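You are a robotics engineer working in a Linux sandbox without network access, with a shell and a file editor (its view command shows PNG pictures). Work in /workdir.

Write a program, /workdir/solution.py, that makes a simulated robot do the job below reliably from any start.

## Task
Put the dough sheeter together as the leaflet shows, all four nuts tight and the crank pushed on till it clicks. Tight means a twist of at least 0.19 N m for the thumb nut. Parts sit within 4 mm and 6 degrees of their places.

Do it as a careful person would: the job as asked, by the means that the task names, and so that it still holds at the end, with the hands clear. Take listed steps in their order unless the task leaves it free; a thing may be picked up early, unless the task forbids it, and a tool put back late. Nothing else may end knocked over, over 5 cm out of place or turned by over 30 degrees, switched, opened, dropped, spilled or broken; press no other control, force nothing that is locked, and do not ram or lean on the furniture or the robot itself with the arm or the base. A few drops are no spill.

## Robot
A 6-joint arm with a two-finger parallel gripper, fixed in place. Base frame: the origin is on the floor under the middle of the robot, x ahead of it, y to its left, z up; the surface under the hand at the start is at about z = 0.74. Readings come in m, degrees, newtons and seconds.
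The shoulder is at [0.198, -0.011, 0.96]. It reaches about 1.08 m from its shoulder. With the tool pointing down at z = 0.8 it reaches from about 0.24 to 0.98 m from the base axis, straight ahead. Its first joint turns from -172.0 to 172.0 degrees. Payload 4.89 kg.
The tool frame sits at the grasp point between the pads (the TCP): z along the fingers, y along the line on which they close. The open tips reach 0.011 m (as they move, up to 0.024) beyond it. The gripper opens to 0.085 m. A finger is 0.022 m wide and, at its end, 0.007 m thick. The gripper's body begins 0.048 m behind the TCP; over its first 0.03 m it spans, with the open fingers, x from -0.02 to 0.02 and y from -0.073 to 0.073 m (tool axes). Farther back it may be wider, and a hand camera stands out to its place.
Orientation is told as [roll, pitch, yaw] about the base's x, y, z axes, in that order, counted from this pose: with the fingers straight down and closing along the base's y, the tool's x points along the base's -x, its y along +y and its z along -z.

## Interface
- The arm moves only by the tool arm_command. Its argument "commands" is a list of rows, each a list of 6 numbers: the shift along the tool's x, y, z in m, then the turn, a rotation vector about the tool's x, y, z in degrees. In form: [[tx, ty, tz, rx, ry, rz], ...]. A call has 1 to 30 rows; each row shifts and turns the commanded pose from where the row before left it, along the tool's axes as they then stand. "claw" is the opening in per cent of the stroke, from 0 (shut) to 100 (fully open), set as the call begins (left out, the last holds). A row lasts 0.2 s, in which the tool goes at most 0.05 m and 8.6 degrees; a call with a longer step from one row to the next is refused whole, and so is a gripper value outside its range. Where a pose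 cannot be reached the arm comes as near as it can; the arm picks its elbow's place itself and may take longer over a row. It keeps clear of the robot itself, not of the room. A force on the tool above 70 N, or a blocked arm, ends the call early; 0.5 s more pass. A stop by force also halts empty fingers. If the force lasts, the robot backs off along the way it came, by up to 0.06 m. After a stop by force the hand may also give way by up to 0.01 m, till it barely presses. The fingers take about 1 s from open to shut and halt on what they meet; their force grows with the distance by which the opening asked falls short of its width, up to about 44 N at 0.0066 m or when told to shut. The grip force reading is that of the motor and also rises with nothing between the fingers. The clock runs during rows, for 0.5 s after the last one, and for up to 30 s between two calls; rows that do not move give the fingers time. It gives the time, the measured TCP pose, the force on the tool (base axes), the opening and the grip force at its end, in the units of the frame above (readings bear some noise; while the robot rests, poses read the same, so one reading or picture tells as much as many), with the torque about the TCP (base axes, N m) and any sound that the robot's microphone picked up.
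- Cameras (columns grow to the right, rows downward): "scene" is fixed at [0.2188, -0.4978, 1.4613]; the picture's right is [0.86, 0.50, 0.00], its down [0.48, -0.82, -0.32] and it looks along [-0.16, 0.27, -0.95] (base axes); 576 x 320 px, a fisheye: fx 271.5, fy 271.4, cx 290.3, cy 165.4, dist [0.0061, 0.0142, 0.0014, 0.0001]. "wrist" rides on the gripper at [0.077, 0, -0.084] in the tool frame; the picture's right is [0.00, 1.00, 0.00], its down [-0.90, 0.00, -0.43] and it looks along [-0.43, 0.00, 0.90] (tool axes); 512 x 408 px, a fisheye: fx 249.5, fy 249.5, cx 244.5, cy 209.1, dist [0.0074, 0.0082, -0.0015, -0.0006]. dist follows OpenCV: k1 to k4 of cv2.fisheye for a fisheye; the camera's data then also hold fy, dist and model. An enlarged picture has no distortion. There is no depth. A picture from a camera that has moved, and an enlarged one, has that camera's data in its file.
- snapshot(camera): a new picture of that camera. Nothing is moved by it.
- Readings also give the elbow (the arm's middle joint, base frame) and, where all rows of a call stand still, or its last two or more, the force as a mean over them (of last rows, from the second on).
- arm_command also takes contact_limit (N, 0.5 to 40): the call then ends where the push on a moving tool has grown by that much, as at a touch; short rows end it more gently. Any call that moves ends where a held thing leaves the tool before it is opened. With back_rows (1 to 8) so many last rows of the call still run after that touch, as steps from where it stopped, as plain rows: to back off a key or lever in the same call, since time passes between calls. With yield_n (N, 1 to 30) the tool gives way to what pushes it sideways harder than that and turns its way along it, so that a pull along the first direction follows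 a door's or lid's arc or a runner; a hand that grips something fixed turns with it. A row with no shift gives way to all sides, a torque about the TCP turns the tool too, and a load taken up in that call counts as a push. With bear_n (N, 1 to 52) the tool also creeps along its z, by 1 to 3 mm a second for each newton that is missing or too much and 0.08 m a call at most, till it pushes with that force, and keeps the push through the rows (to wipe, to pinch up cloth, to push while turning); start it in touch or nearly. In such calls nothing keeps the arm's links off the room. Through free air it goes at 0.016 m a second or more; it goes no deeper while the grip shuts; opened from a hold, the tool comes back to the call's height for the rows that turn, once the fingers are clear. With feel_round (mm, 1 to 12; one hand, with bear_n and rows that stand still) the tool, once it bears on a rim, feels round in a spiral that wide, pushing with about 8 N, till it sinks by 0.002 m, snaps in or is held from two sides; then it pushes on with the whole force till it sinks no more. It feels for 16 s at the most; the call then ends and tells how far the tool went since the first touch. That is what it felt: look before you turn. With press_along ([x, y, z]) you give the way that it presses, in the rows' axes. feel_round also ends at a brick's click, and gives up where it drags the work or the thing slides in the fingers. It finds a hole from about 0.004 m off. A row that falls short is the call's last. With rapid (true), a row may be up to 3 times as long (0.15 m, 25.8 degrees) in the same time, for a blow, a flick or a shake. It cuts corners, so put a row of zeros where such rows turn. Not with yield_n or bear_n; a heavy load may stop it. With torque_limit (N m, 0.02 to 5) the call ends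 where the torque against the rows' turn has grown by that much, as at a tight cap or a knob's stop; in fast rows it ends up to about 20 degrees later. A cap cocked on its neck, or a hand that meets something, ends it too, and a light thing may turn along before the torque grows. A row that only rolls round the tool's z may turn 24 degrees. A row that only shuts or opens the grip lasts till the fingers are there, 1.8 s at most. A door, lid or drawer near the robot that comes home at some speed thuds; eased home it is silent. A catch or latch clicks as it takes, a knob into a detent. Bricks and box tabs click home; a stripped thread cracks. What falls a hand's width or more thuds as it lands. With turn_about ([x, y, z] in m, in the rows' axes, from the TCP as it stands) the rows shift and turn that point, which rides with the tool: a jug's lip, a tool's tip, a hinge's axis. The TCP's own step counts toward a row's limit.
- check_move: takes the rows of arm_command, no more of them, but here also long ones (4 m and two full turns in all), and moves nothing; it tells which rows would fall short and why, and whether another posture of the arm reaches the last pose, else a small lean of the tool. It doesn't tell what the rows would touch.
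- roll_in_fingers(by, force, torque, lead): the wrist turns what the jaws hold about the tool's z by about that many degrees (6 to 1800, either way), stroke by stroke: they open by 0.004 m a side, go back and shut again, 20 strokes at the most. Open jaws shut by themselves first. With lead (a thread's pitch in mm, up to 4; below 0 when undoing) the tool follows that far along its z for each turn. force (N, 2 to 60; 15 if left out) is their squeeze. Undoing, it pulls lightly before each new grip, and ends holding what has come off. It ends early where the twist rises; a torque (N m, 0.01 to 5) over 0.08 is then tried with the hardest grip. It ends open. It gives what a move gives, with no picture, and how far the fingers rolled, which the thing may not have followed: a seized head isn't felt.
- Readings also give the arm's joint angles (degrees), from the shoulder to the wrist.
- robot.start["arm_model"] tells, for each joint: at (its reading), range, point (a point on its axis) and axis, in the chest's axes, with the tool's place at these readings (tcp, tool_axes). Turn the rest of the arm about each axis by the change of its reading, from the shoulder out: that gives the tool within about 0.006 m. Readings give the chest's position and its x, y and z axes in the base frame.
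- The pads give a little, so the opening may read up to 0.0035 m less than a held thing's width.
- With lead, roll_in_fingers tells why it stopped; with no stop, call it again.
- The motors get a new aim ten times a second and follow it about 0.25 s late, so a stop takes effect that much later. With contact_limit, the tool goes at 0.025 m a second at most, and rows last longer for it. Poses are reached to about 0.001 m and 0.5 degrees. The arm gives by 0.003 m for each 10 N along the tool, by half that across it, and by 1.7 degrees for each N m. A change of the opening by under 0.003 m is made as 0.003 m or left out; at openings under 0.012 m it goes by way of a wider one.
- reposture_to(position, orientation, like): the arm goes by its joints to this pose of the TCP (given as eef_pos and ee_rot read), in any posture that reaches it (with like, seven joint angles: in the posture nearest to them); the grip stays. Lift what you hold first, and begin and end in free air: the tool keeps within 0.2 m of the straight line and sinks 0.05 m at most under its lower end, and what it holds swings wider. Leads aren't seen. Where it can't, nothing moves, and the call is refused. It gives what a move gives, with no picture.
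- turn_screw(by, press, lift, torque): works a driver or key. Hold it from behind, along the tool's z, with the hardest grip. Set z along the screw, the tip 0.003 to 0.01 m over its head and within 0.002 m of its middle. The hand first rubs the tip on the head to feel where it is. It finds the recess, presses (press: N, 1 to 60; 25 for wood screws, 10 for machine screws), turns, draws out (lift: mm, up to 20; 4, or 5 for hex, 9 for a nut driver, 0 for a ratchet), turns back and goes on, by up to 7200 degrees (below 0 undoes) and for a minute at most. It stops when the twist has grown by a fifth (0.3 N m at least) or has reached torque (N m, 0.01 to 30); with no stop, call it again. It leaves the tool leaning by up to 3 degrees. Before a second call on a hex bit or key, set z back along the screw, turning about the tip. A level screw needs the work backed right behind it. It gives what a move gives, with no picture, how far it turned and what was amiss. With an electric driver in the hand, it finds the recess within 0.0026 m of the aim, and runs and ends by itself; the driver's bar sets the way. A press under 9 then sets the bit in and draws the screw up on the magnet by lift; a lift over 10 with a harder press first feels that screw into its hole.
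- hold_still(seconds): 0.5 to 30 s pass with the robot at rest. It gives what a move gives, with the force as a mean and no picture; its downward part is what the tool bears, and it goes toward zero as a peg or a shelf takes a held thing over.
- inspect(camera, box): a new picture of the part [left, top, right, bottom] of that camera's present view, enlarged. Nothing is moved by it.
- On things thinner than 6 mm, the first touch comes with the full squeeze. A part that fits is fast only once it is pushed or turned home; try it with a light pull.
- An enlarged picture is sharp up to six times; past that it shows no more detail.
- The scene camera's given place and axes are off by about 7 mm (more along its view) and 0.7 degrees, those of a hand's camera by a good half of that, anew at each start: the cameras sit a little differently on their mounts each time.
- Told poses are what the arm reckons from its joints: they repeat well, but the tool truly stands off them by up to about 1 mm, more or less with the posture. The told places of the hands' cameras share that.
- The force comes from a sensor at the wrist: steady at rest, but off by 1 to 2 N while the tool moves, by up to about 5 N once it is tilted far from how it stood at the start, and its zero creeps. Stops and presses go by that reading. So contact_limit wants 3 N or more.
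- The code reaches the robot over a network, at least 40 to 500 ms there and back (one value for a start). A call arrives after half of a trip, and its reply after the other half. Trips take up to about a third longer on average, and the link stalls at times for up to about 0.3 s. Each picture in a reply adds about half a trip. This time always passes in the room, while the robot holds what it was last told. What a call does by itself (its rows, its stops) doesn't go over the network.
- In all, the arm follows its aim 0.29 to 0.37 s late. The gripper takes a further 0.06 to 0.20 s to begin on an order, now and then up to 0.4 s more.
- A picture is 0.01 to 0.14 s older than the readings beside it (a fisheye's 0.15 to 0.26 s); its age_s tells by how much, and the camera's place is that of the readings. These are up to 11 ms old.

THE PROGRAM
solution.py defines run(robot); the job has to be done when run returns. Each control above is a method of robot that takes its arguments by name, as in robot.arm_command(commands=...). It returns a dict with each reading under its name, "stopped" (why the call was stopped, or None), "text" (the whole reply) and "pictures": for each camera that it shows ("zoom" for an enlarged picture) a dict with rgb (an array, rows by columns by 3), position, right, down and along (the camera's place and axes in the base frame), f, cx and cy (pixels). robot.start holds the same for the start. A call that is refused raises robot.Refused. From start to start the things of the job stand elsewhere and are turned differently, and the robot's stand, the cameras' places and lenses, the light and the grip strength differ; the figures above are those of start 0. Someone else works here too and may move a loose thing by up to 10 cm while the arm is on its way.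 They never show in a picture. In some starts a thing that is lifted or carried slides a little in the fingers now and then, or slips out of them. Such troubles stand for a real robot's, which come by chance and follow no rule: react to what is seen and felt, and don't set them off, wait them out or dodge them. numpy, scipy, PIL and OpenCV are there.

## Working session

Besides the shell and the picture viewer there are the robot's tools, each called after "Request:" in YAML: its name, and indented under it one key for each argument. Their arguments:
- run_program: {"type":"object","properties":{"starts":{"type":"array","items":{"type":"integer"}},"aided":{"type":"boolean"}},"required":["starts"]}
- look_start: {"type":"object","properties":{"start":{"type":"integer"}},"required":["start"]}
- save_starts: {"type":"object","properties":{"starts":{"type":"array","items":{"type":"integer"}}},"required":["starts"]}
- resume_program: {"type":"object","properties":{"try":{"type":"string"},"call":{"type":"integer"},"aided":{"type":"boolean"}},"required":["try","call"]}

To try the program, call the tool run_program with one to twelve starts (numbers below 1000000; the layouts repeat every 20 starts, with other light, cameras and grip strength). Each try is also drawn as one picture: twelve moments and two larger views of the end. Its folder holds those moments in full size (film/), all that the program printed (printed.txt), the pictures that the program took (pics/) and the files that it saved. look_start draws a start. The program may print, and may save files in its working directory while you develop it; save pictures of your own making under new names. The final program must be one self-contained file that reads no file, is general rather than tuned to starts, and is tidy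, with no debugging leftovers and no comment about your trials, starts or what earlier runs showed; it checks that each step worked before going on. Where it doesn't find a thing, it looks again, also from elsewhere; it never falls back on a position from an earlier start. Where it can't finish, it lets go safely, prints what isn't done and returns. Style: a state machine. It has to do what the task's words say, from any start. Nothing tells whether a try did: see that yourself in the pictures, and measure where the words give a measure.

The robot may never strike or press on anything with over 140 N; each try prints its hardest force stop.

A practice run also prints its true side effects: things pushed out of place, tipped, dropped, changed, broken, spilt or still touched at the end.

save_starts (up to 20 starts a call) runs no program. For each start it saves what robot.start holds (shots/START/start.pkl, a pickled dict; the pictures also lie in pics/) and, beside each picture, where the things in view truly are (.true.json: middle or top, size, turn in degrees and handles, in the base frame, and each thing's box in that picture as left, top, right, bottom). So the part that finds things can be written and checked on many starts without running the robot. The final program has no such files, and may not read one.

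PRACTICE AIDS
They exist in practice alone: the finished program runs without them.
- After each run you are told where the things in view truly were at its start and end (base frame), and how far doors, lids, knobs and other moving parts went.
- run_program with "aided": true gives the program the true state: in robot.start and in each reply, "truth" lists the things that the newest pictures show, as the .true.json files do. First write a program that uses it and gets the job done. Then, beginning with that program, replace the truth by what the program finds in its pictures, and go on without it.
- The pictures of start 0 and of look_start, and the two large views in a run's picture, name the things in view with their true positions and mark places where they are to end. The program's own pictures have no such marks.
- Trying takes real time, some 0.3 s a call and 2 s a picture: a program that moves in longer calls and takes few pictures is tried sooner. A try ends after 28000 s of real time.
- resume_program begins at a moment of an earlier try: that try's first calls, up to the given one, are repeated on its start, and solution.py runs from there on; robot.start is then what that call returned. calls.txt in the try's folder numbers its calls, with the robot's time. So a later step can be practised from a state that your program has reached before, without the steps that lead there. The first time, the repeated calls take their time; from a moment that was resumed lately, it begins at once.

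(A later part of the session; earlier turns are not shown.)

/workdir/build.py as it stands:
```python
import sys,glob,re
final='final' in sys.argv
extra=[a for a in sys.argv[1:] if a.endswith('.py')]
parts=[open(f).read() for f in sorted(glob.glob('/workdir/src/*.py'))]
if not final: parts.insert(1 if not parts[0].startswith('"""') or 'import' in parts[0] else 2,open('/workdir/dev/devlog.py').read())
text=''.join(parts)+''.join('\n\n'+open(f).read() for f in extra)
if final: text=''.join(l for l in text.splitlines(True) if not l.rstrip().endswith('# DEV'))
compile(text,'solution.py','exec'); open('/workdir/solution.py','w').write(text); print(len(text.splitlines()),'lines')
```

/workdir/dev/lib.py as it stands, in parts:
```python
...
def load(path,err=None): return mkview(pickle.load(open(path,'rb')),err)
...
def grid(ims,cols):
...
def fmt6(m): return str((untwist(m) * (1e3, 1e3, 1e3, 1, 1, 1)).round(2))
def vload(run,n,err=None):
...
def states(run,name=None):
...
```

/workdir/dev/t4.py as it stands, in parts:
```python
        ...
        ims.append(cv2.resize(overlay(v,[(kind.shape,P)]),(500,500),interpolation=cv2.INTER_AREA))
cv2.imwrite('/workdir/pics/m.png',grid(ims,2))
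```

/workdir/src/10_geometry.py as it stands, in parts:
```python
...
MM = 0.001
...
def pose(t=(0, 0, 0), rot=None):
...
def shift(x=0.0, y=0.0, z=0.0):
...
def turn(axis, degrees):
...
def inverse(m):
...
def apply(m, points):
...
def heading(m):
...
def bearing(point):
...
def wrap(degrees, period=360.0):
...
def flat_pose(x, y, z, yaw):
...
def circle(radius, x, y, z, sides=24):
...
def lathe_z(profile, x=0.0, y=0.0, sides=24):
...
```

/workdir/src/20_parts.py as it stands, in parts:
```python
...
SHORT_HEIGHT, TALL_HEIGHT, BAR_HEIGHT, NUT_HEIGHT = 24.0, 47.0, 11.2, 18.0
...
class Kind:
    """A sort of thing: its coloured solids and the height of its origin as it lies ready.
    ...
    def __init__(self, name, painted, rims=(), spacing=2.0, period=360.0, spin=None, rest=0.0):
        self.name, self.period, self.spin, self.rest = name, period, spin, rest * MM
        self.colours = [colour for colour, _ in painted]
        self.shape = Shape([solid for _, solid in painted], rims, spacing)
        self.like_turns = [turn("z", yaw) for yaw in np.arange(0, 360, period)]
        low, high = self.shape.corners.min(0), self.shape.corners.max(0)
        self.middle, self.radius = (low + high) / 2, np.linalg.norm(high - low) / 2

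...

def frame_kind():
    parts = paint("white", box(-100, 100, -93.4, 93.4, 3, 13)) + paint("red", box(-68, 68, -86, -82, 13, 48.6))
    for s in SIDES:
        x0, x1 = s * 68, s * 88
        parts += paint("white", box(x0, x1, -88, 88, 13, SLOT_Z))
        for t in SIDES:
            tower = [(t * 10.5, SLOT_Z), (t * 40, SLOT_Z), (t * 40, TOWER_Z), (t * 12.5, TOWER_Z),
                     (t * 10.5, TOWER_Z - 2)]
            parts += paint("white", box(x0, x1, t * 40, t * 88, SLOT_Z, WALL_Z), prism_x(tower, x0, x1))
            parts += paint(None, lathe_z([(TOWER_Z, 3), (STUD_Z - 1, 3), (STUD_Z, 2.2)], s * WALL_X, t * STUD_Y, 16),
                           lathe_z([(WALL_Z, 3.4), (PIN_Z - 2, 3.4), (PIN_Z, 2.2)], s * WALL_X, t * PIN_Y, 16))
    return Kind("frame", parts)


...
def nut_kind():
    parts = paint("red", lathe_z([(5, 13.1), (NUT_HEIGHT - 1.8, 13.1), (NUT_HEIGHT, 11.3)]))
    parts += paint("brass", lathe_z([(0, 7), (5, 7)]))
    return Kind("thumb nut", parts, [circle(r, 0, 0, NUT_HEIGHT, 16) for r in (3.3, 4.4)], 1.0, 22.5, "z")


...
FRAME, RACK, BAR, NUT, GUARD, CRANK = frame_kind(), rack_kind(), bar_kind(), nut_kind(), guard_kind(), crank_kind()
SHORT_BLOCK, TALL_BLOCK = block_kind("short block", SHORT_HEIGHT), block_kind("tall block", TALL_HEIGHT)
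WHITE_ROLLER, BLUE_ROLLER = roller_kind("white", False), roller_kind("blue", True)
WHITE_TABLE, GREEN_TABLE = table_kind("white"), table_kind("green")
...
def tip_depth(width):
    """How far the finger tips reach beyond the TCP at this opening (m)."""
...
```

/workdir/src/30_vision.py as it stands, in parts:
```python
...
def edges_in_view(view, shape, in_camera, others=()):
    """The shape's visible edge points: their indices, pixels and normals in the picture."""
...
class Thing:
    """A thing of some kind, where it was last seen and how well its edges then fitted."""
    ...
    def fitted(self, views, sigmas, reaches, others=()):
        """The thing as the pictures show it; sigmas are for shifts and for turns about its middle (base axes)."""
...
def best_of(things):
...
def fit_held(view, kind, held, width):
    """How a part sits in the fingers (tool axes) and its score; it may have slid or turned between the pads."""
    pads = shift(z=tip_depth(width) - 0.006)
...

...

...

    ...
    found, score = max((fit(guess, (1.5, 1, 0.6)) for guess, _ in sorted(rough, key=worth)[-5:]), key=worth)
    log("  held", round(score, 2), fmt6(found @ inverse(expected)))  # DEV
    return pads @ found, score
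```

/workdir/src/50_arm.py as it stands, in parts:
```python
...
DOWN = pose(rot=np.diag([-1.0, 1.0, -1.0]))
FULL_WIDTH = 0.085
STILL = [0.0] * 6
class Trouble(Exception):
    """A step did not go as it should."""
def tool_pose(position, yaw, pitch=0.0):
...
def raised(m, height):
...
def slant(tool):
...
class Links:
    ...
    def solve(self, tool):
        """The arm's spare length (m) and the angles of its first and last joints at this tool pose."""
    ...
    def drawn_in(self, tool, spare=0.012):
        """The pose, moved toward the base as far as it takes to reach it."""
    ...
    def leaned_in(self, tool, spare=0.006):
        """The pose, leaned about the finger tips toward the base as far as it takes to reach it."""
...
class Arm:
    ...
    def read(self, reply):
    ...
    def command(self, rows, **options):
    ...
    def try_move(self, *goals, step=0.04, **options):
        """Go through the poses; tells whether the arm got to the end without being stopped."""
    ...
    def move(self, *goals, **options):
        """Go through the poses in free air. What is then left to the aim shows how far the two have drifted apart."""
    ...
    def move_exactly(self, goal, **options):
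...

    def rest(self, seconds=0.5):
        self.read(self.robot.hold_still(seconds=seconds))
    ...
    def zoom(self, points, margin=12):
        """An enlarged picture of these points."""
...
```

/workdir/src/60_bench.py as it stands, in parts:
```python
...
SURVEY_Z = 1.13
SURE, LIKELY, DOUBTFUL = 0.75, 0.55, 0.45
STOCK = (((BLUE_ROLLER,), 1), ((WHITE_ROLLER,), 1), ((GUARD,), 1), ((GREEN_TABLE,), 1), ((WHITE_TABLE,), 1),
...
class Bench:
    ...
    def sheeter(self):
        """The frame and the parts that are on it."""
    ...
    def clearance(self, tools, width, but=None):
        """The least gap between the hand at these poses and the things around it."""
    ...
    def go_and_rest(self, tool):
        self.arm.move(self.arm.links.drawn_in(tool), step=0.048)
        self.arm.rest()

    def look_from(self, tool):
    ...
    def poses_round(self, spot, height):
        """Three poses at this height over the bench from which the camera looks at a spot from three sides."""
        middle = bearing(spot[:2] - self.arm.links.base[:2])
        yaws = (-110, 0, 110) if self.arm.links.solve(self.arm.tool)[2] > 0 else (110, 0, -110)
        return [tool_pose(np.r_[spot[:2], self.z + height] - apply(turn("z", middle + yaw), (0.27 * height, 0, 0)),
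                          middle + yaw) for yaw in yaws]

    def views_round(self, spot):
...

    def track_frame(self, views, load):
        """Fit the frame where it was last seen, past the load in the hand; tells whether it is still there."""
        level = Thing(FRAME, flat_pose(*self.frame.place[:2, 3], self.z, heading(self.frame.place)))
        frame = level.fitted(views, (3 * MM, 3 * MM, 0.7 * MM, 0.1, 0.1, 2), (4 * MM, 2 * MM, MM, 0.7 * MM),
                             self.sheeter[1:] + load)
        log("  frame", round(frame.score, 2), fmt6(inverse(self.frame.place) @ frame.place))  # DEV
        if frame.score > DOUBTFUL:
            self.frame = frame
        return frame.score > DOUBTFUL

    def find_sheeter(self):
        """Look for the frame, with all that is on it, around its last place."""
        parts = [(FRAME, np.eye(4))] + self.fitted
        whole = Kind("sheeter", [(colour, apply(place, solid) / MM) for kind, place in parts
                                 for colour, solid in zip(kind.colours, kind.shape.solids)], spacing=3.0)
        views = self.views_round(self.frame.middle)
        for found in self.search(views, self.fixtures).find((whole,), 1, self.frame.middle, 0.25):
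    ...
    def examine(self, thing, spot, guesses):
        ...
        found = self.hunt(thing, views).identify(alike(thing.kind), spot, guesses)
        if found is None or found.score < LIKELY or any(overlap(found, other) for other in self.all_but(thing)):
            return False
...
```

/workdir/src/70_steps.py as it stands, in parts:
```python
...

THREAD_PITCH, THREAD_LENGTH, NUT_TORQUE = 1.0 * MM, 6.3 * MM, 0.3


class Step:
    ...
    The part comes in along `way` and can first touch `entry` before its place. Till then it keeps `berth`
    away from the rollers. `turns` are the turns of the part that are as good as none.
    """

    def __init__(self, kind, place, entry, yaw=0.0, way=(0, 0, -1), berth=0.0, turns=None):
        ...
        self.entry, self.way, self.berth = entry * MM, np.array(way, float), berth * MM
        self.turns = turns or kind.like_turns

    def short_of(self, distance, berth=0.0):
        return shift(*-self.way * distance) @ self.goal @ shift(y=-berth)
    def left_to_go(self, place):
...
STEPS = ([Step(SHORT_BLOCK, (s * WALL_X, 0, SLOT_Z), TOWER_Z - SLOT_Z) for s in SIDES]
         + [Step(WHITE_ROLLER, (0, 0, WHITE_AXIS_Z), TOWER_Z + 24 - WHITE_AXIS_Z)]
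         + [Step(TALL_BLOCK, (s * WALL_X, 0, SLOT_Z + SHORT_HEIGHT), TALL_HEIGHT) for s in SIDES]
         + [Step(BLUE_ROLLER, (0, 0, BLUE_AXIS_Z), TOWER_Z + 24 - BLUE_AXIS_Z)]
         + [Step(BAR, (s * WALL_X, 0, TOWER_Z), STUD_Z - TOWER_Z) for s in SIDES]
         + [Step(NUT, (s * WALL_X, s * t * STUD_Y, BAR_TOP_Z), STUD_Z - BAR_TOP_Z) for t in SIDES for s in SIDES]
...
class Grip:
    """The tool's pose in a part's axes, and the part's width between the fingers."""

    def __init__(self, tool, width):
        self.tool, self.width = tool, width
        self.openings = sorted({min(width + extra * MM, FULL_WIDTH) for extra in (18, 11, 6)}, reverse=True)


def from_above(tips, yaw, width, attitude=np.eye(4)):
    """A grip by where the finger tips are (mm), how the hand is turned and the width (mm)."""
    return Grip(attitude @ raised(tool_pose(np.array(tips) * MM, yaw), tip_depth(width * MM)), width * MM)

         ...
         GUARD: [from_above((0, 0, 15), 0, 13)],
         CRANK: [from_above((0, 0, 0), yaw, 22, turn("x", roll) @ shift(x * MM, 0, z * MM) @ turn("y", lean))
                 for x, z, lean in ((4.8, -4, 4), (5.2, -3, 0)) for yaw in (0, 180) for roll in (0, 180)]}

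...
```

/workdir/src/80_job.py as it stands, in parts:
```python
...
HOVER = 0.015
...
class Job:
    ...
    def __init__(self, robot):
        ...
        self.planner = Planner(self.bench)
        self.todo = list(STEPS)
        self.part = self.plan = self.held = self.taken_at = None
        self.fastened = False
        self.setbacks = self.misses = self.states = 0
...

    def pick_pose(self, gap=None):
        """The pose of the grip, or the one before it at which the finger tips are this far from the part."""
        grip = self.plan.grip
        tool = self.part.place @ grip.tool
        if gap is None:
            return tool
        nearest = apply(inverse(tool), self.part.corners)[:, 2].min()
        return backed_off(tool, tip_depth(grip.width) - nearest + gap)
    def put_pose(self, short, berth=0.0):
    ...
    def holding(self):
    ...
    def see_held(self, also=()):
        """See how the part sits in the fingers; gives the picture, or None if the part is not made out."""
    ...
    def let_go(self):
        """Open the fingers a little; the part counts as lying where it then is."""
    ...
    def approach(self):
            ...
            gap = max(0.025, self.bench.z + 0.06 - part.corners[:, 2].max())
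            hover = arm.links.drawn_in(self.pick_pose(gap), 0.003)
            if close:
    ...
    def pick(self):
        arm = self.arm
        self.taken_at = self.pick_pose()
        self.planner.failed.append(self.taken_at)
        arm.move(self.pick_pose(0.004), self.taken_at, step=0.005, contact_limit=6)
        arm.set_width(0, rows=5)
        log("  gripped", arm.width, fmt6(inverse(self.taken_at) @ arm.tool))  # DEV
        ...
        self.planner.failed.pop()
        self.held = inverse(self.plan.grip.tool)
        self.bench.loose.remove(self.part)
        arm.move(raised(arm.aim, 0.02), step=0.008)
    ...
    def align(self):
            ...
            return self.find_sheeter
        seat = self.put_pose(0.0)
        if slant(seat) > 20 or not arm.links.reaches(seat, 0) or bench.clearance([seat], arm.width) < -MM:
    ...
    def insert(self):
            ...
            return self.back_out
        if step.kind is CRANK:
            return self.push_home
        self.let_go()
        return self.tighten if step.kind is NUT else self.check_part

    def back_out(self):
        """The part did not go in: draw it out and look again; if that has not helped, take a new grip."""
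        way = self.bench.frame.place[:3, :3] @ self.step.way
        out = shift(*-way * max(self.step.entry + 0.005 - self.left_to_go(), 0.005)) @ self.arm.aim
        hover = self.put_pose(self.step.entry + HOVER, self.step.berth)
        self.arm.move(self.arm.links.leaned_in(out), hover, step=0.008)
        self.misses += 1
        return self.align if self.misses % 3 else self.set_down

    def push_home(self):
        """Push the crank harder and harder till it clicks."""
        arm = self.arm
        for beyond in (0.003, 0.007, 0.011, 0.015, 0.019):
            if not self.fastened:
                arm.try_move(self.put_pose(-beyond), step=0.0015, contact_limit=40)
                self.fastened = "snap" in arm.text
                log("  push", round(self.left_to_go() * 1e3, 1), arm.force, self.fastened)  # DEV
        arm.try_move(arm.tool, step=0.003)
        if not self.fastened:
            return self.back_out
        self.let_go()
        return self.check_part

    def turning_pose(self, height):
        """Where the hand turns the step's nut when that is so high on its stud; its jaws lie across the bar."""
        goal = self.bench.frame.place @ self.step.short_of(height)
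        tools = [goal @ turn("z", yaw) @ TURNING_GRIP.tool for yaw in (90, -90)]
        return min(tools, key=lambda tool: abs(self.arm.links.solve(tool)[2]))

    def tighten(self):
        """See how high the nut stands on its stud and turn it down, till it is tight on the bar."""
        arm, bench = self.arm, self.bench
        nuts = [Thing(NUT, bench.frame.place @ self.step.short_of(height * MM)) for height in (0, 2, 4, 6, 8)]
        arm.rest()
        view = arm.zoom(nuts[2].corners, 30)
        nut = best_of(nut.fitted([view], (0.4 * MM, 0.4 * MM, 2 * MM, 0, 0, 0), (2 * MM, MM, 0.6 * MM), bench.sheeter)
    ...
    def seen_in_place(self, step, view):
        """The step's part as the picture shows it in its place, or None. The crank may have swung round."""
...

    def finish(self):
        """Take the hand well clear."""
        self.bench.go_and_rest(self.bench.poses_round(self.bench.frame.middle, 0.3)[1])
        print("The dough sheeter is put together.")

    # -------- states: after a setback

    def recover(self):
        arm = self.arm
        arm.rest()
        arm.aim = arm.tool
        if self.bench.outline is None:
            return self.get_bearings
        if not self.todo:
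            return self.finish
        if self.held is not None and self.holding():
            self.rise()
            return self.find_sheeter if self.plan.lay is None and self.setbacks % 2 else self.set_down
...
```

```bash
cd /workdir && python3 - <<'EOF'
def sub(p,a,b,n=1):
    s=open(p).read(); assert s.count(a)>=1,(p,a); open(p,'w').write(s.replace(a,b) if n==0 else s.replace(a,b,n))
P='src/20_parts.py'
sub(P,"lathe_z([(5, 13.1), (NUT_HEIGHT - 1.8, 13.1), (NUT_HEIGHT, 11.3)])","lathe_z([(5, 12.8), (NUT_HEIGHT - 1.8, 12.8), (NUT_HEIGHT, 11.3)])")
sub(P,'''def frame_kind():''','''def joined(parts):
    """One kind made of several, each at its pose."""
    return Kind("sheeter", [(colour, apply(place, solid) / MM) for kind, place in parts
                            for colour, solid in zip(kind.colours, kind.shape.solids)])


def frame_kind():''')
P='src/30_vision.py'
sub(P,'''    log("  held", round(score, 2), fmt6(found @ inverse(expected)))  # DEV
    return pads @ found, score''','''    log("  held raw", round(score, 2), fmt6(found @ inverse(expected)))  # DEV

    # One picture tells a small part's distance poorly; along the line of sight, take the likeliest slide.
    sight = apply(found, kind.middle) - inverse(start)[:3, 3]
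    errors = np.linspace(-6, 6, 49)[:, None] * MM * sight / np.linalg.norm(sight)
    x, _, z = ((found @ inverse(expected))[:3, 3] + errors).T / MM
    doubts = (errors ** 2).sum(1) * (kind.radius / 55e-6) ** 2 + x ** 2 + np.minimum((z / 0.4) ** 2, 4 + (z / 5) ** 2)
    found = shift(*errors[doubts.argmin()]) @ found
    log("  held", round(score, 2), fmt6(found @ inverse(expected)))  # DEV
    return pads @ found, score''')
P='src/50_arm.py'
sub(P,'''    def rest(self, seconds=0.5):''','''    def feel_round(self, way, force):
        """Bear on what is ahead along this way (base axes), and feel round for a hole."""
        self.command([STILL] * 3, bear_n=force, feel_round=4, press_along=list(map(float, way @ self.tool[:3, :3])))
        self.aim = self.tool

    def rest(self, seconds=0.5):''')
P='src/60_bench.py'
sub(P,"SURE, LIKELY, DOUBTFUL = 0.75, 0.55, 0.45","SURE, LIKELY, DOUBTFUL, FAINT = 0.75, 0.55, 0.45, 0.38")
sub(P,'''        self.arm.move(self.arm.links.drawn_in(tool), step=0.048)
        self.arm.rest()
''','''        """Go as near to a place to look from as the arm gets."""
        arm = self.arm
        if not arm.try_move(arm.links.drawn_in(tool), step=0.048):
            raise Trouble("the arm was stopped: " + arm.stopped)
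        arm.rest()
        arm.aim = arm.tool
''')
sub(P,'''        """Three poses at this height over the bench from which the camera looks at a spot from three sides."""
        middle = bearing(spot[:2] - self.arm.links.base[:2])
        yaws = (-110, 0, 110) if self.arm.links.solve(self.arm.tool)[2] > 0 else (110, 0, -110)
        return [tool_pose(np.r_[spot[:2], self.z + height] - apply(turn("z", middle + yaw), (0.27 * height, 0, 0)),
                          middle + yaw) for yaw in yaws]
''','''        """Three free poses, at least so high over the bench, from which the camera sees a spot from three sides."""
        links = self.arm.links
        middle = bearing(spot[:2] - links.base[:2])
        yaws = (-110, 0, 110) if links.solve(self.arm.tool)[2] > 0 else (110, 0, -110)
        for height in np.arange(height, max(height, 0.33) + 0.01, 0.02):
            tools = [links.drawn_in(flat_pose(*spot[:2], self.z + height, middle + yaw) @ shift(-0.27 * height) @ DOWN)
                     for yaw in yaws]
            if self.clearance(tools, FULL_WIDTH) > 0.025:
                break
        return tools
''')
sub(P,'''    def track_frame(self, views, load):
        """Fit the frame where it was last seen, past the load in the hand; tells whether it is still there."""
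        level = Thing(FRAME, flat_pose(*self.frame.place[:2, 3], self.z, heading(self.frame.place)))
        frame = level.fitted(views, (3 * MM, 3 * MM, 0.7 * MM, 0.1, 0.1, 2), (4 * MM, 2 * MM, MM, 0.7 * MM),
                             self.sheeter[1:] + load)
        log("  frame", round(frame.score, 2), fmt6(inverse(self.frame.place) @ frame.place))  # DEV
        if frame.score > DOUBTFUL:
            self.frame = frame
        return frame.score > DOUBTFUL
''','''    def track_frame(self, views, load=()):
        """Fit the frame where it was last seen, past the load in the hand; tells whether it is still there.

        Once the guard hides the frame, the nuts and the crank's shaft show where it stands.
        """
        marks = (NUT, BLUE_ROLLER) if GUARD in dict(self.fitted) else ()
        kind = joined([(FRAME, np.eye(4))] + [part for part in self.fitted if part[0] in marks]) if marks else FRAME
        level = Thing(kind, flat_pose(*self.frame.place[:2, 3], self.z, heading(self.frame.place)))
        others = [thing for thing in self.sheeter[1:] if thing.kind not in marks] + list(load)
        frame = best_of(level.fitted(views, (3 * MM, 3 * MM, 0.6 * MM, 0.1, 0.1, 2), np.array(reaches) * MM, others)
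                        for reaches in ((2, 1.5, 1, 0.7), (5, 3, 2, 1, 0.7)))
        log("  frame", round(frame.score, 2), fmt6(inverse(self.frame.place) @ frame.place))  # DEV
        if frame.score > DOUBTFUL:
            self.frame = Thing(FRAME, frame.place)
        return frame.score > DOUBTFUL
''')
sub(P,'''        parts = [(FRAME, np.eye(4))] + self.fitted
        whole = Kind("sheeter", [(colour, apply(place, solid) / MM) for kind, place in parts
                                 for colour, solid in zip(kind.colours, kind.shape.solids)], spacing=3.0)
''','''        whole = joined([(FRAME, np.eye(4))] + self.fitted)
''')
sub(P,"if found is None or found.score < LIKELY or","if found is None or found.score < FAINT or")
P='src/70_steps.py'
sub(P,'''    """The tool's pose in a part's axes, and the part's width between the fingers."""

    def __init__(self, tool, width):
        self.tool, self.width = tool, width
''','''    """The tool's pose in a part's axes, and the part's width between the fingers.

    The hand comes down to `entry`, which lies aside where a finger would else land on the part.
    """

    def __init__(self, tool, width, aside=0.0):
        self.tool, self.width, self.entry = tool, width, shift(aside) @ tool
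''')
sub(P,"def from_above(tips, yaw, width, attitude=np.eye(4)):","def from_above(tips, yaw, width, attitude=np.eye(4), aside=0.0):")
sub(P,"    return Grip(attitude @ raised(tool_pose(np.array(tips) * MM, yaw), tip_depth(width * MM)), width * MM)","    return Grip(attitude @ raised(tool_pose(np.array(tips) * MM, yaw), tip_depth(width * MM)), width * MM, aside * MM)")
sub(P,'''@ turn("y", lean))
                 for x, z, lean in ((4.8, -4, 4), (5.2, -3, 0))''','''@ turn("y", lean), -3.5)
                 for x, z, lean in ((5.3, -4.3, 4), (5.9, -3, 0))''')
sub(P,'''        self.turns = turns or kind.like_turns
''','''        self.turns = turns or kind.like_turns
        self.slack = {NUT: THREAD_LENGTH, CRANK: CATCH_LENGTH}.get(kind, 0.0)
''')
sub(P,'''    away from the rollers. `turns` are the turns of the part that are as good as none.
''','''    away from the rollers. `turns` are the turns of the part that are as good as none. It slides in up to
    `slack` short of its place, and has to be turned or pushed from there.
''')
sub(P,"THREAD_PITCH, THREAD_LENGTH, NUT_TORQUE = 1.0 * MM, 6.3 * MM, 0.3","THREAD_PITCH, THREAD_LENGTH, NUT_TORQUE = 1.0 * MM, 6.3 * MM, 0.3\nCATCH_LENGTH = 6 * MM")
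P='src/80_job.py'
sub(P,'''    def pick_pose(self, gap=None):
        """The pose of the grip, or the one before it at which the finger tips are this far from the part."""
        grip = self.plan.grip
        tool = self.part.place @ grip.tool
        if gap is None:
            return tool
        nearest''','''    def before_grip(self, gap):
        """The pose on the way to the grip at which the finger tips are this far from the part."""
        grip = self.plan.grip
        tool = self.part.place @ grip.entry
        nearest''')
sub(P,"self.pick_pose(gap)","self.before_grip(gap)")
sub(P,'''        arm = self.arm
        self.taken_at = self.pick_pose()
        self.planner.failed.append(self.taken_at)
        arm.move(self.pick_pose(0.004), self.taken_at, step=0.005, contact_limit=6)
''','''        arm, grip = self.arm, self.plan.grip
        self.taken_at = self.part.place @ grip.tool
        self.planner.failed.append(self.taken_at)
        arm.move(self.before_grip(0.004), self.part.place @ grip.entry, self.taken_at, step=0.005, contact_limit=6)
''')
sub(P,'''        self.held = inverse(self.plan.grip.tool)
''','''        self.held = shift(*(inverse(arm.tool) @ self.taken_at)[:3, 3] * (1, 0, 1)) @ inverse(grip.tool)
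''')
s=open(P).read()
old=s[s.index("        seat = self.put_pose(0.0)"):s.index("    def push_home(self):")]
new='''        if step.kind is CRANK:
            across = (self.plan.put_turn @ inverse(self.held))[:3, 1]
            self.plan.put_turn = turn("x", -wrap(bearing(across[1:]), 180)) @ self.plan.put_turn
        seat = self.put_pose(0.0)
        if slant(seat) > 20 or not arm.links.reaches(seat, 0) or bench.clearance([seat], arm.width) < -1.5 * MM:
            return self.set_down
        arm.move_exactly(self.put_pose(step.entry + 0.003))
        return self.insert

    def insert(self):
        """Slide the part in, giving way sideways, till it meets its seat."""
        slack = self.step.slack
        self.arm.try_move(self.put_pose(slack - 0.004), step=0.003, contact_limit=8 if slack else 12, yield_n=2)
        return self.check_depth

    def feel_round(self):
        """The part has stopped short, as on a rim: feel for the way in."""
        self.arm.feel_round(self.bench.frame.place[:3, :3] @ self.step.way, 10)
        return self.check_depth

    def check_depth(self):
        step = self.step
        self.fastened = "snap" in self.arm.text
        log("  at", fmt6(inverse(self.bench.frame.place @ step.goal @ self.plan.put_turn) @ self.load().place), self.arm.force)  # DEV
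        if self.left_to_go() > step.slack + 0.0025 or not self.holding():
            self.see_held()
        if self.left_to_go() > step.slack + 0.003:
            self.misses += 1
            return self.feel_round if self.misses % 2 else self.back_out
        if step.kind is CRANK:
            return self.push_home
        self.let_go()
        return self.tighten if step.kind is NUT else self.check_part

    def back_out(self):
        """The part did not go in: draw it out and look again; if that has not helped, take a new grip."""
        way = self.bench.frame.place[:3, :3] @ self.step.way
        out = shift(*-way * max(self.step.entry + 0.005 - self.left_to_go(), 0.005)) @ self.arm.aim
        hover = self.put_pose(self.step.entry + HOVER, self.step.berth)
        self.arm.move(self.arm.links.leaned_in(out), hover, step=0.008)
        return self.align if self.misses % 4 else self.set_down

'''
open(P,'w').write(s.replace(old,new))
sub(P,'''        arm = self.arm
        for beyond in (0.003, 0.007, 0.011, 0.015, 0.019):
            if not self.fastened:
                arm.try_move(self.put_pose(-beyond), step=0.0015, contact_limit=40)
''','''        arm, way = self.arm, self.bench.frame.place[:3, :3] @ self.step.way
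        seat = shift(*way * self.left_to_go()) @ arm.tool
        for beyond in (0.003, 0.007, 0.011, 0.015, 0.019):
            if not self.fastened:
                arm.try_move(shift(*way * beyond) @ seat, step=0.0015, contact_limit=40)
''')
sub(P,'''        if not self.fastened:
            return self.back_out''','''        if not self.fastened:
            self.misses += 2
            return self.back_out''')
EOF
cat > dev/t7.py <<'EOF'
exec(open('/workdir/dev/lib.py').read())
def log(*a):
    if a[0]!='  held raw': print(*a,end=' ')
for run in sys.argv[1:]:
    for job,st,N in states(run,'align'):
        if job.part.kind in (NUT,CRANK,SHORT_BLOCK,GUARD):
            v=vload(run,N['pic']); print(job.part.kind.name[:5],end='')
            job.arm.tool=v.tool; job.held,sc=fit_held(v,job.part.kind,job.held,job.plan.grip.width)
            job.bench.track_frame([v,vload(run,N['pic']+1)],[job.load()]); print()
EOF
python3 dev/t7.py 021_start2 021_start13 | sed 's/\[ */[/g; s/  */ /g'
```

```text
short held 0.84 [-0.38 0.42 0.05 -0.17 -0.42 0.19] frame 0.67 [0.05 -0.18 0.08 -0. -0.09 0.1 ] 
short held 0.84 [0.26 0.45 0.18 0.05 -0.19 0.19] frame 0.73 [-0.02 0.49 -0.15 -0.01 0.06 -0.06] 
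thumb held 0.72 [0.95 0.55 0.02 -0.03 -0.71 -0.1 ] frame 0.77 [0.46 0.11 -0.29 0.17 -0.05 0.04] 
thumb held 0.71 [0.16 0.47 0.02 0.1 -0.77 -0.06] frame 0.78 [-0.56 -0.69 1.02 -0.25 0.04 -0.07] 
thumb held 0.69 [0.94 0.49 0.13 -0.08 -0.64 -0.01] frame 0.74 [0.1 -0.07 0.15 0.1 0.05 0.2 ] 
thumb held 0.73 [-0.06 0.43 0. 0.16 -1.21 0.02] frame 0.79 [0.06 0.82 -0.84 0.17 -0.05 -0.36] 
finge held 0.71 [0.44 0.56 -0.09 -0.29 -0.38 0.1 ] frame 0.73 [1. 0.87 -0.7 0.01 0.14 0.01] 
crank held 0.83 [-0.2 0.72 -0.04 3.05 -3.47 -0.4 ] frame 0.53 [-1.69 -0.43 1.81 -0.08 0.05 -0.13] 
short held 0.79 [-0.18 -0.63 -0. -0.34 -1.19 -0.04] frame 0.75 [0.15 0.01 -0.07 0. -0. -0.15] 
short held 0.8 [-0.17 -0.67 2.36 -0.19 -1.24 -0.1 ] frame 0.83 [-0.45 0.19 -0.02 0.03 0.11 0.31] 
thumb held 0.69 [1.51 -0.71 0.18 -0.26 -1.1 0.07] frame 0.74 [0.15 0.13 -0.77 0.11 -0.04 -0.04] 
thumb held 0.69 [0.15 0.02 0.02 -0.16 0.51 0.02] frame 0.78 [0.25 -0.35 0.2 0.01 -0.02 0. ] 
thumb held 0.7 [0.18 0.03 -0.04 -0.25 0.44 0.01] frame 0.79 [0.01 0.22 0.07 0.01 0.02 -0.02] 
thumb held 0.71 [1.43 -0.68 0.22 -0.12 -1.16 -0.02] frame 0.79 [-0.77 0.37 0.38 0.04 0.2 0.1 ] 
thumb held 0.67 [0.44 -0.83 0.05 -0.05 -1.18 -0. ] frame 0.72 [0.49 -0.37 -0.03 0.03 -0.2 -0.3 ] 
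thumb held 0.71 [1.04 -0.67 0.18 -0.11 -1.66 0.1 ] frame 0.79 [-0.57 -0.32 -0.29 -0.15 0.2 0.15] 
finge held 0.69 [0.35 -0.77 0.06 -0.56 -0.62 -0.03] frame 0.77 [0.38 -0.8 -0.76 -0.01 -0.51 0.4 ] 
crank held 0.73 [0.34 -0.87 0.08 -0.27 0.34 0.09] frame 0.51 [-1.1 -0.12 1.13 -0.09 0.43 -0.01] 
crank held 0.72 [0.11 0.05 -0.18 -0.03 0.58 0.16] frame 0.23 [-0.42 0.9 -1.53 -0. 0.03 -0.3 ] 
crank held 0.51 [-0.94 0.19 -0.24 1.14 2.28 0.09] frame 0.5 [-0.36 -0.25 0.56 0.02 -0.04 -0.11] 
crank held 0.66 [2.48 0.52 -3.39 3.33 -2.03 1.41] frame 0.5 [-0.33 4.01 0.66 0. 0.01 0.01] 
crank held 0.72 [-0.16 -0.99 0.05 -3.31 -1.34 0.51] frame 0.68 [-0.19 -0.06 0.25 -0.08 -0.01 0.04] 
```

```bash
cd /workdir && cat > dev/t8.py <<'EOF'
exec(open('/workdir/dev/lib.py').read())
ims=[]
for run in ('021_start2','021_start13'):
    for job,st,N in states(run,'align'):
        if job.part.kind is CRANK:
            b=job.bench; V=[vload(run,N['pic']),vload(run,N['pic']+1)]; job.arm.tool=V[0].tool; b.track_frame(V,[job.load()])
            marks=(NUT,BLUE_ROLLER); kind=joined([(FRAME,np.eye(4))]+[p for p in b.fitted if p[0] in marks])
            others=[t.body for t in b.sheeter[1:] if t.kind not in marks]+[job.load().body]
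            for v in V:
                k=750/v.rgb.shape[1]; im=cv2.resize(v.rgb[...,::-1],None,fx=k,fy=k,interpolation=cv2.INTER_CUBIC)
                for sh,P,oth,col in [(kind.shape,b.frame.place,others,(0,255,0))]+[(t.kind.shape,t.place,[o for o in others if o[0] is not t.kind.shape],(255,0,255)) for t in b.sheeter if t.kind is GUARD]:
                    idx,px,n=edges_in_view(v,sh,inverse(v.camera)@P,oth)
                    for p in (px+.5)*k-.5: cv2.circle(im,(int(p[0]),int(p[1])),1,col,-1)
                ims.append(im[:420])
            break
cv2.imwrite('pics/m.png',grid(ims,2))
EOF
python3 dev/t8.py
```

```text
(no output)
```

View /workdir/pics/m.png

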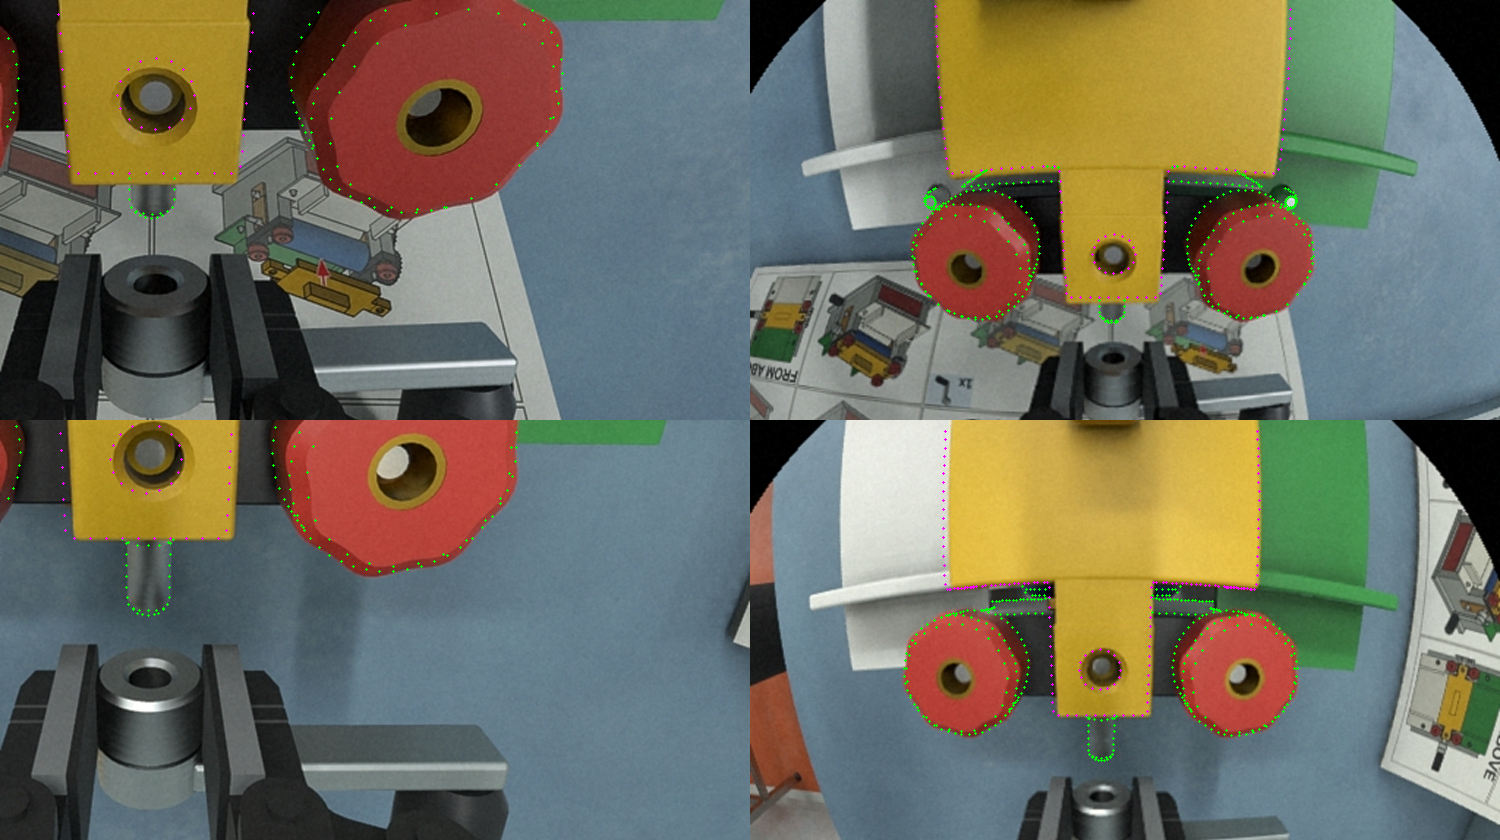

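```bash
cd /workdir && cat > dev/ed.py <<'EOF'
def sub(p,a,b,n=1):
    p='/workdir/src/'+[f for f in __import__('os').listdir('/workdir/src') if f.startswith(str(p))][0]
    s=open(p).read(); assert s.count(a)>=1,(p,a); open(p,'w').write(s.replace(a,b) if n==0 else s.replace(a,b,n))
def between(p,a,b,new):
    p='/workdir/src/'+[f for f in __import__('os').listdir('/workdir/src') if f.startswith(str(p))][0]
    s=open(p).read(); i=s.index(a); j=s.index(b,i); open(p,'w').write(s[:i]+new+s[j:])
EOF
python3 - <<'EOF'
exec(open('/workdir/dev/ed.py').read())
sub(20,"        self.colours = [colour for colour, _ in painted]\n","        self.painted, self.rims, self.colours = painted, rims, [colour for colour, _ in painted]\n")
between(20,'def joined(parts):','def frame_kind','''def joined(parts):
    """One kind made of several, each at its pose."""
    def moved(points, place):
        return apply(place, points * MM) / MM

    return Kind("sheeter", [(colour, moved(solid, place)) for kind, place in parts for colour, solid in kind.painted],
                [moved(rim, place) for kind, place in parts for rim in kind.rims])


''')
EOF
sed -i 's/(NUT,CRANK,SHORT_BLOCK,GUARD)/(CRANK,)/' dev/t7.py; python3 dev/t7.py 021_start2 021_start13 | sed 's/\[ */[/g; s/  */ /g'; python3 dev/t8.py
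```

```text
crank held 0.83 [-0.2 0.72 -0.04 3.05 -3.47 -0.4 ] frame 0.59 [-1.62 -0.46 1.56 -0.05 0.05 -0.12] 
crank held 0.73 [0.34 -0.87 0.08 -0.27 0.34 0.09] frame 0.56 [-1.11 -0.08 0.73 -0.06 0.43 -0.04] 
crank held 0.72 [0.11 0.05 -0.18 -0.03 0.58 0.16] frame 0.21 [-0.49 0.48 -1.62 -0. 0.03 -0.15] 
crank held 0.51 [-0.94 0.19 -0.24 1.14 2.28 0.09] frame 0.55 [-0.39 -0.25 0.15 0.05 -0.03 -0.12] 
crank held 0.66 [2.48 0.52 -3.39 3.33 -2.03 1.41] frame 0.54 [-0.29 4.04 0.38 0.02 0.01 0. ] 
crank held 0.72 [-0.16 -0.99 0.05 -3.31 -1.34 0.51] frame 0.68 [-0.19 -0.06 0.25 -0.08 -0.01 0.04] 
```

```bash
cd /workdir && python3 - <<'EOF'
exec(open('/workdir/dev/ed.py').read())
sub(60,'''        if frame.score > DOUBTFUL:
            self.frame = Thing(FRAME, frame.place)
        return frame.score > DOUBTFUL''','''        if frame.score > FAINT:
            self.frame = Thing(FRAME, frame.place)
        return frame.score > FAINT''')
between(80,'    def finish(self):','    # -------- states: after a setback','''    def finish(self):
        """Take the hand well clear and see that the parts which merely lie on their pins are still there."""
        bench = self.bench
        bench.go_and_rest(bench.poses_round(bench.frame.middle, 0.3)[1])
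        view = self.arm.zoom(bench.frame.corners)
        bench.track_frame([view])
        while self.unchecked:
            step = self.unchecked.pop()
            if self.seen_in_place(step, view) is None:
                self.todo, self.part = [step], Thing(step.kind, bench.frame.place @ step.goal)
                bench.fitted = [part for part in bench.fitted if part[0] is not step.kind]
                bench.loose.append(self.part)
                return self.look_around
        print("The dough sheeter is put together.")
        return None

''')
sub(80,"        self.todo = list(STEPS)\n","        self.todo = list(STEPS)\n        self.unchecked = [step for step in STEPS if step.kind in (WHITE_TABLE, GREEN_TABLE, GUARD)]\n")
EOF
python3 build.py && python3 dev/undefined.py | grep -v "unused local"; awk 'length>120' src/*.py | grep -v "# DEV"
```

```text
1974 lines
unused globals {'dev_restore', 'run'}
unknown attrs {'astype'}
unused attrs {'persistent_load', 'moved', 'dev_restore', 'worth', 'persistent_id', 'share', 'fit', 'ends', 'misfits'}
```

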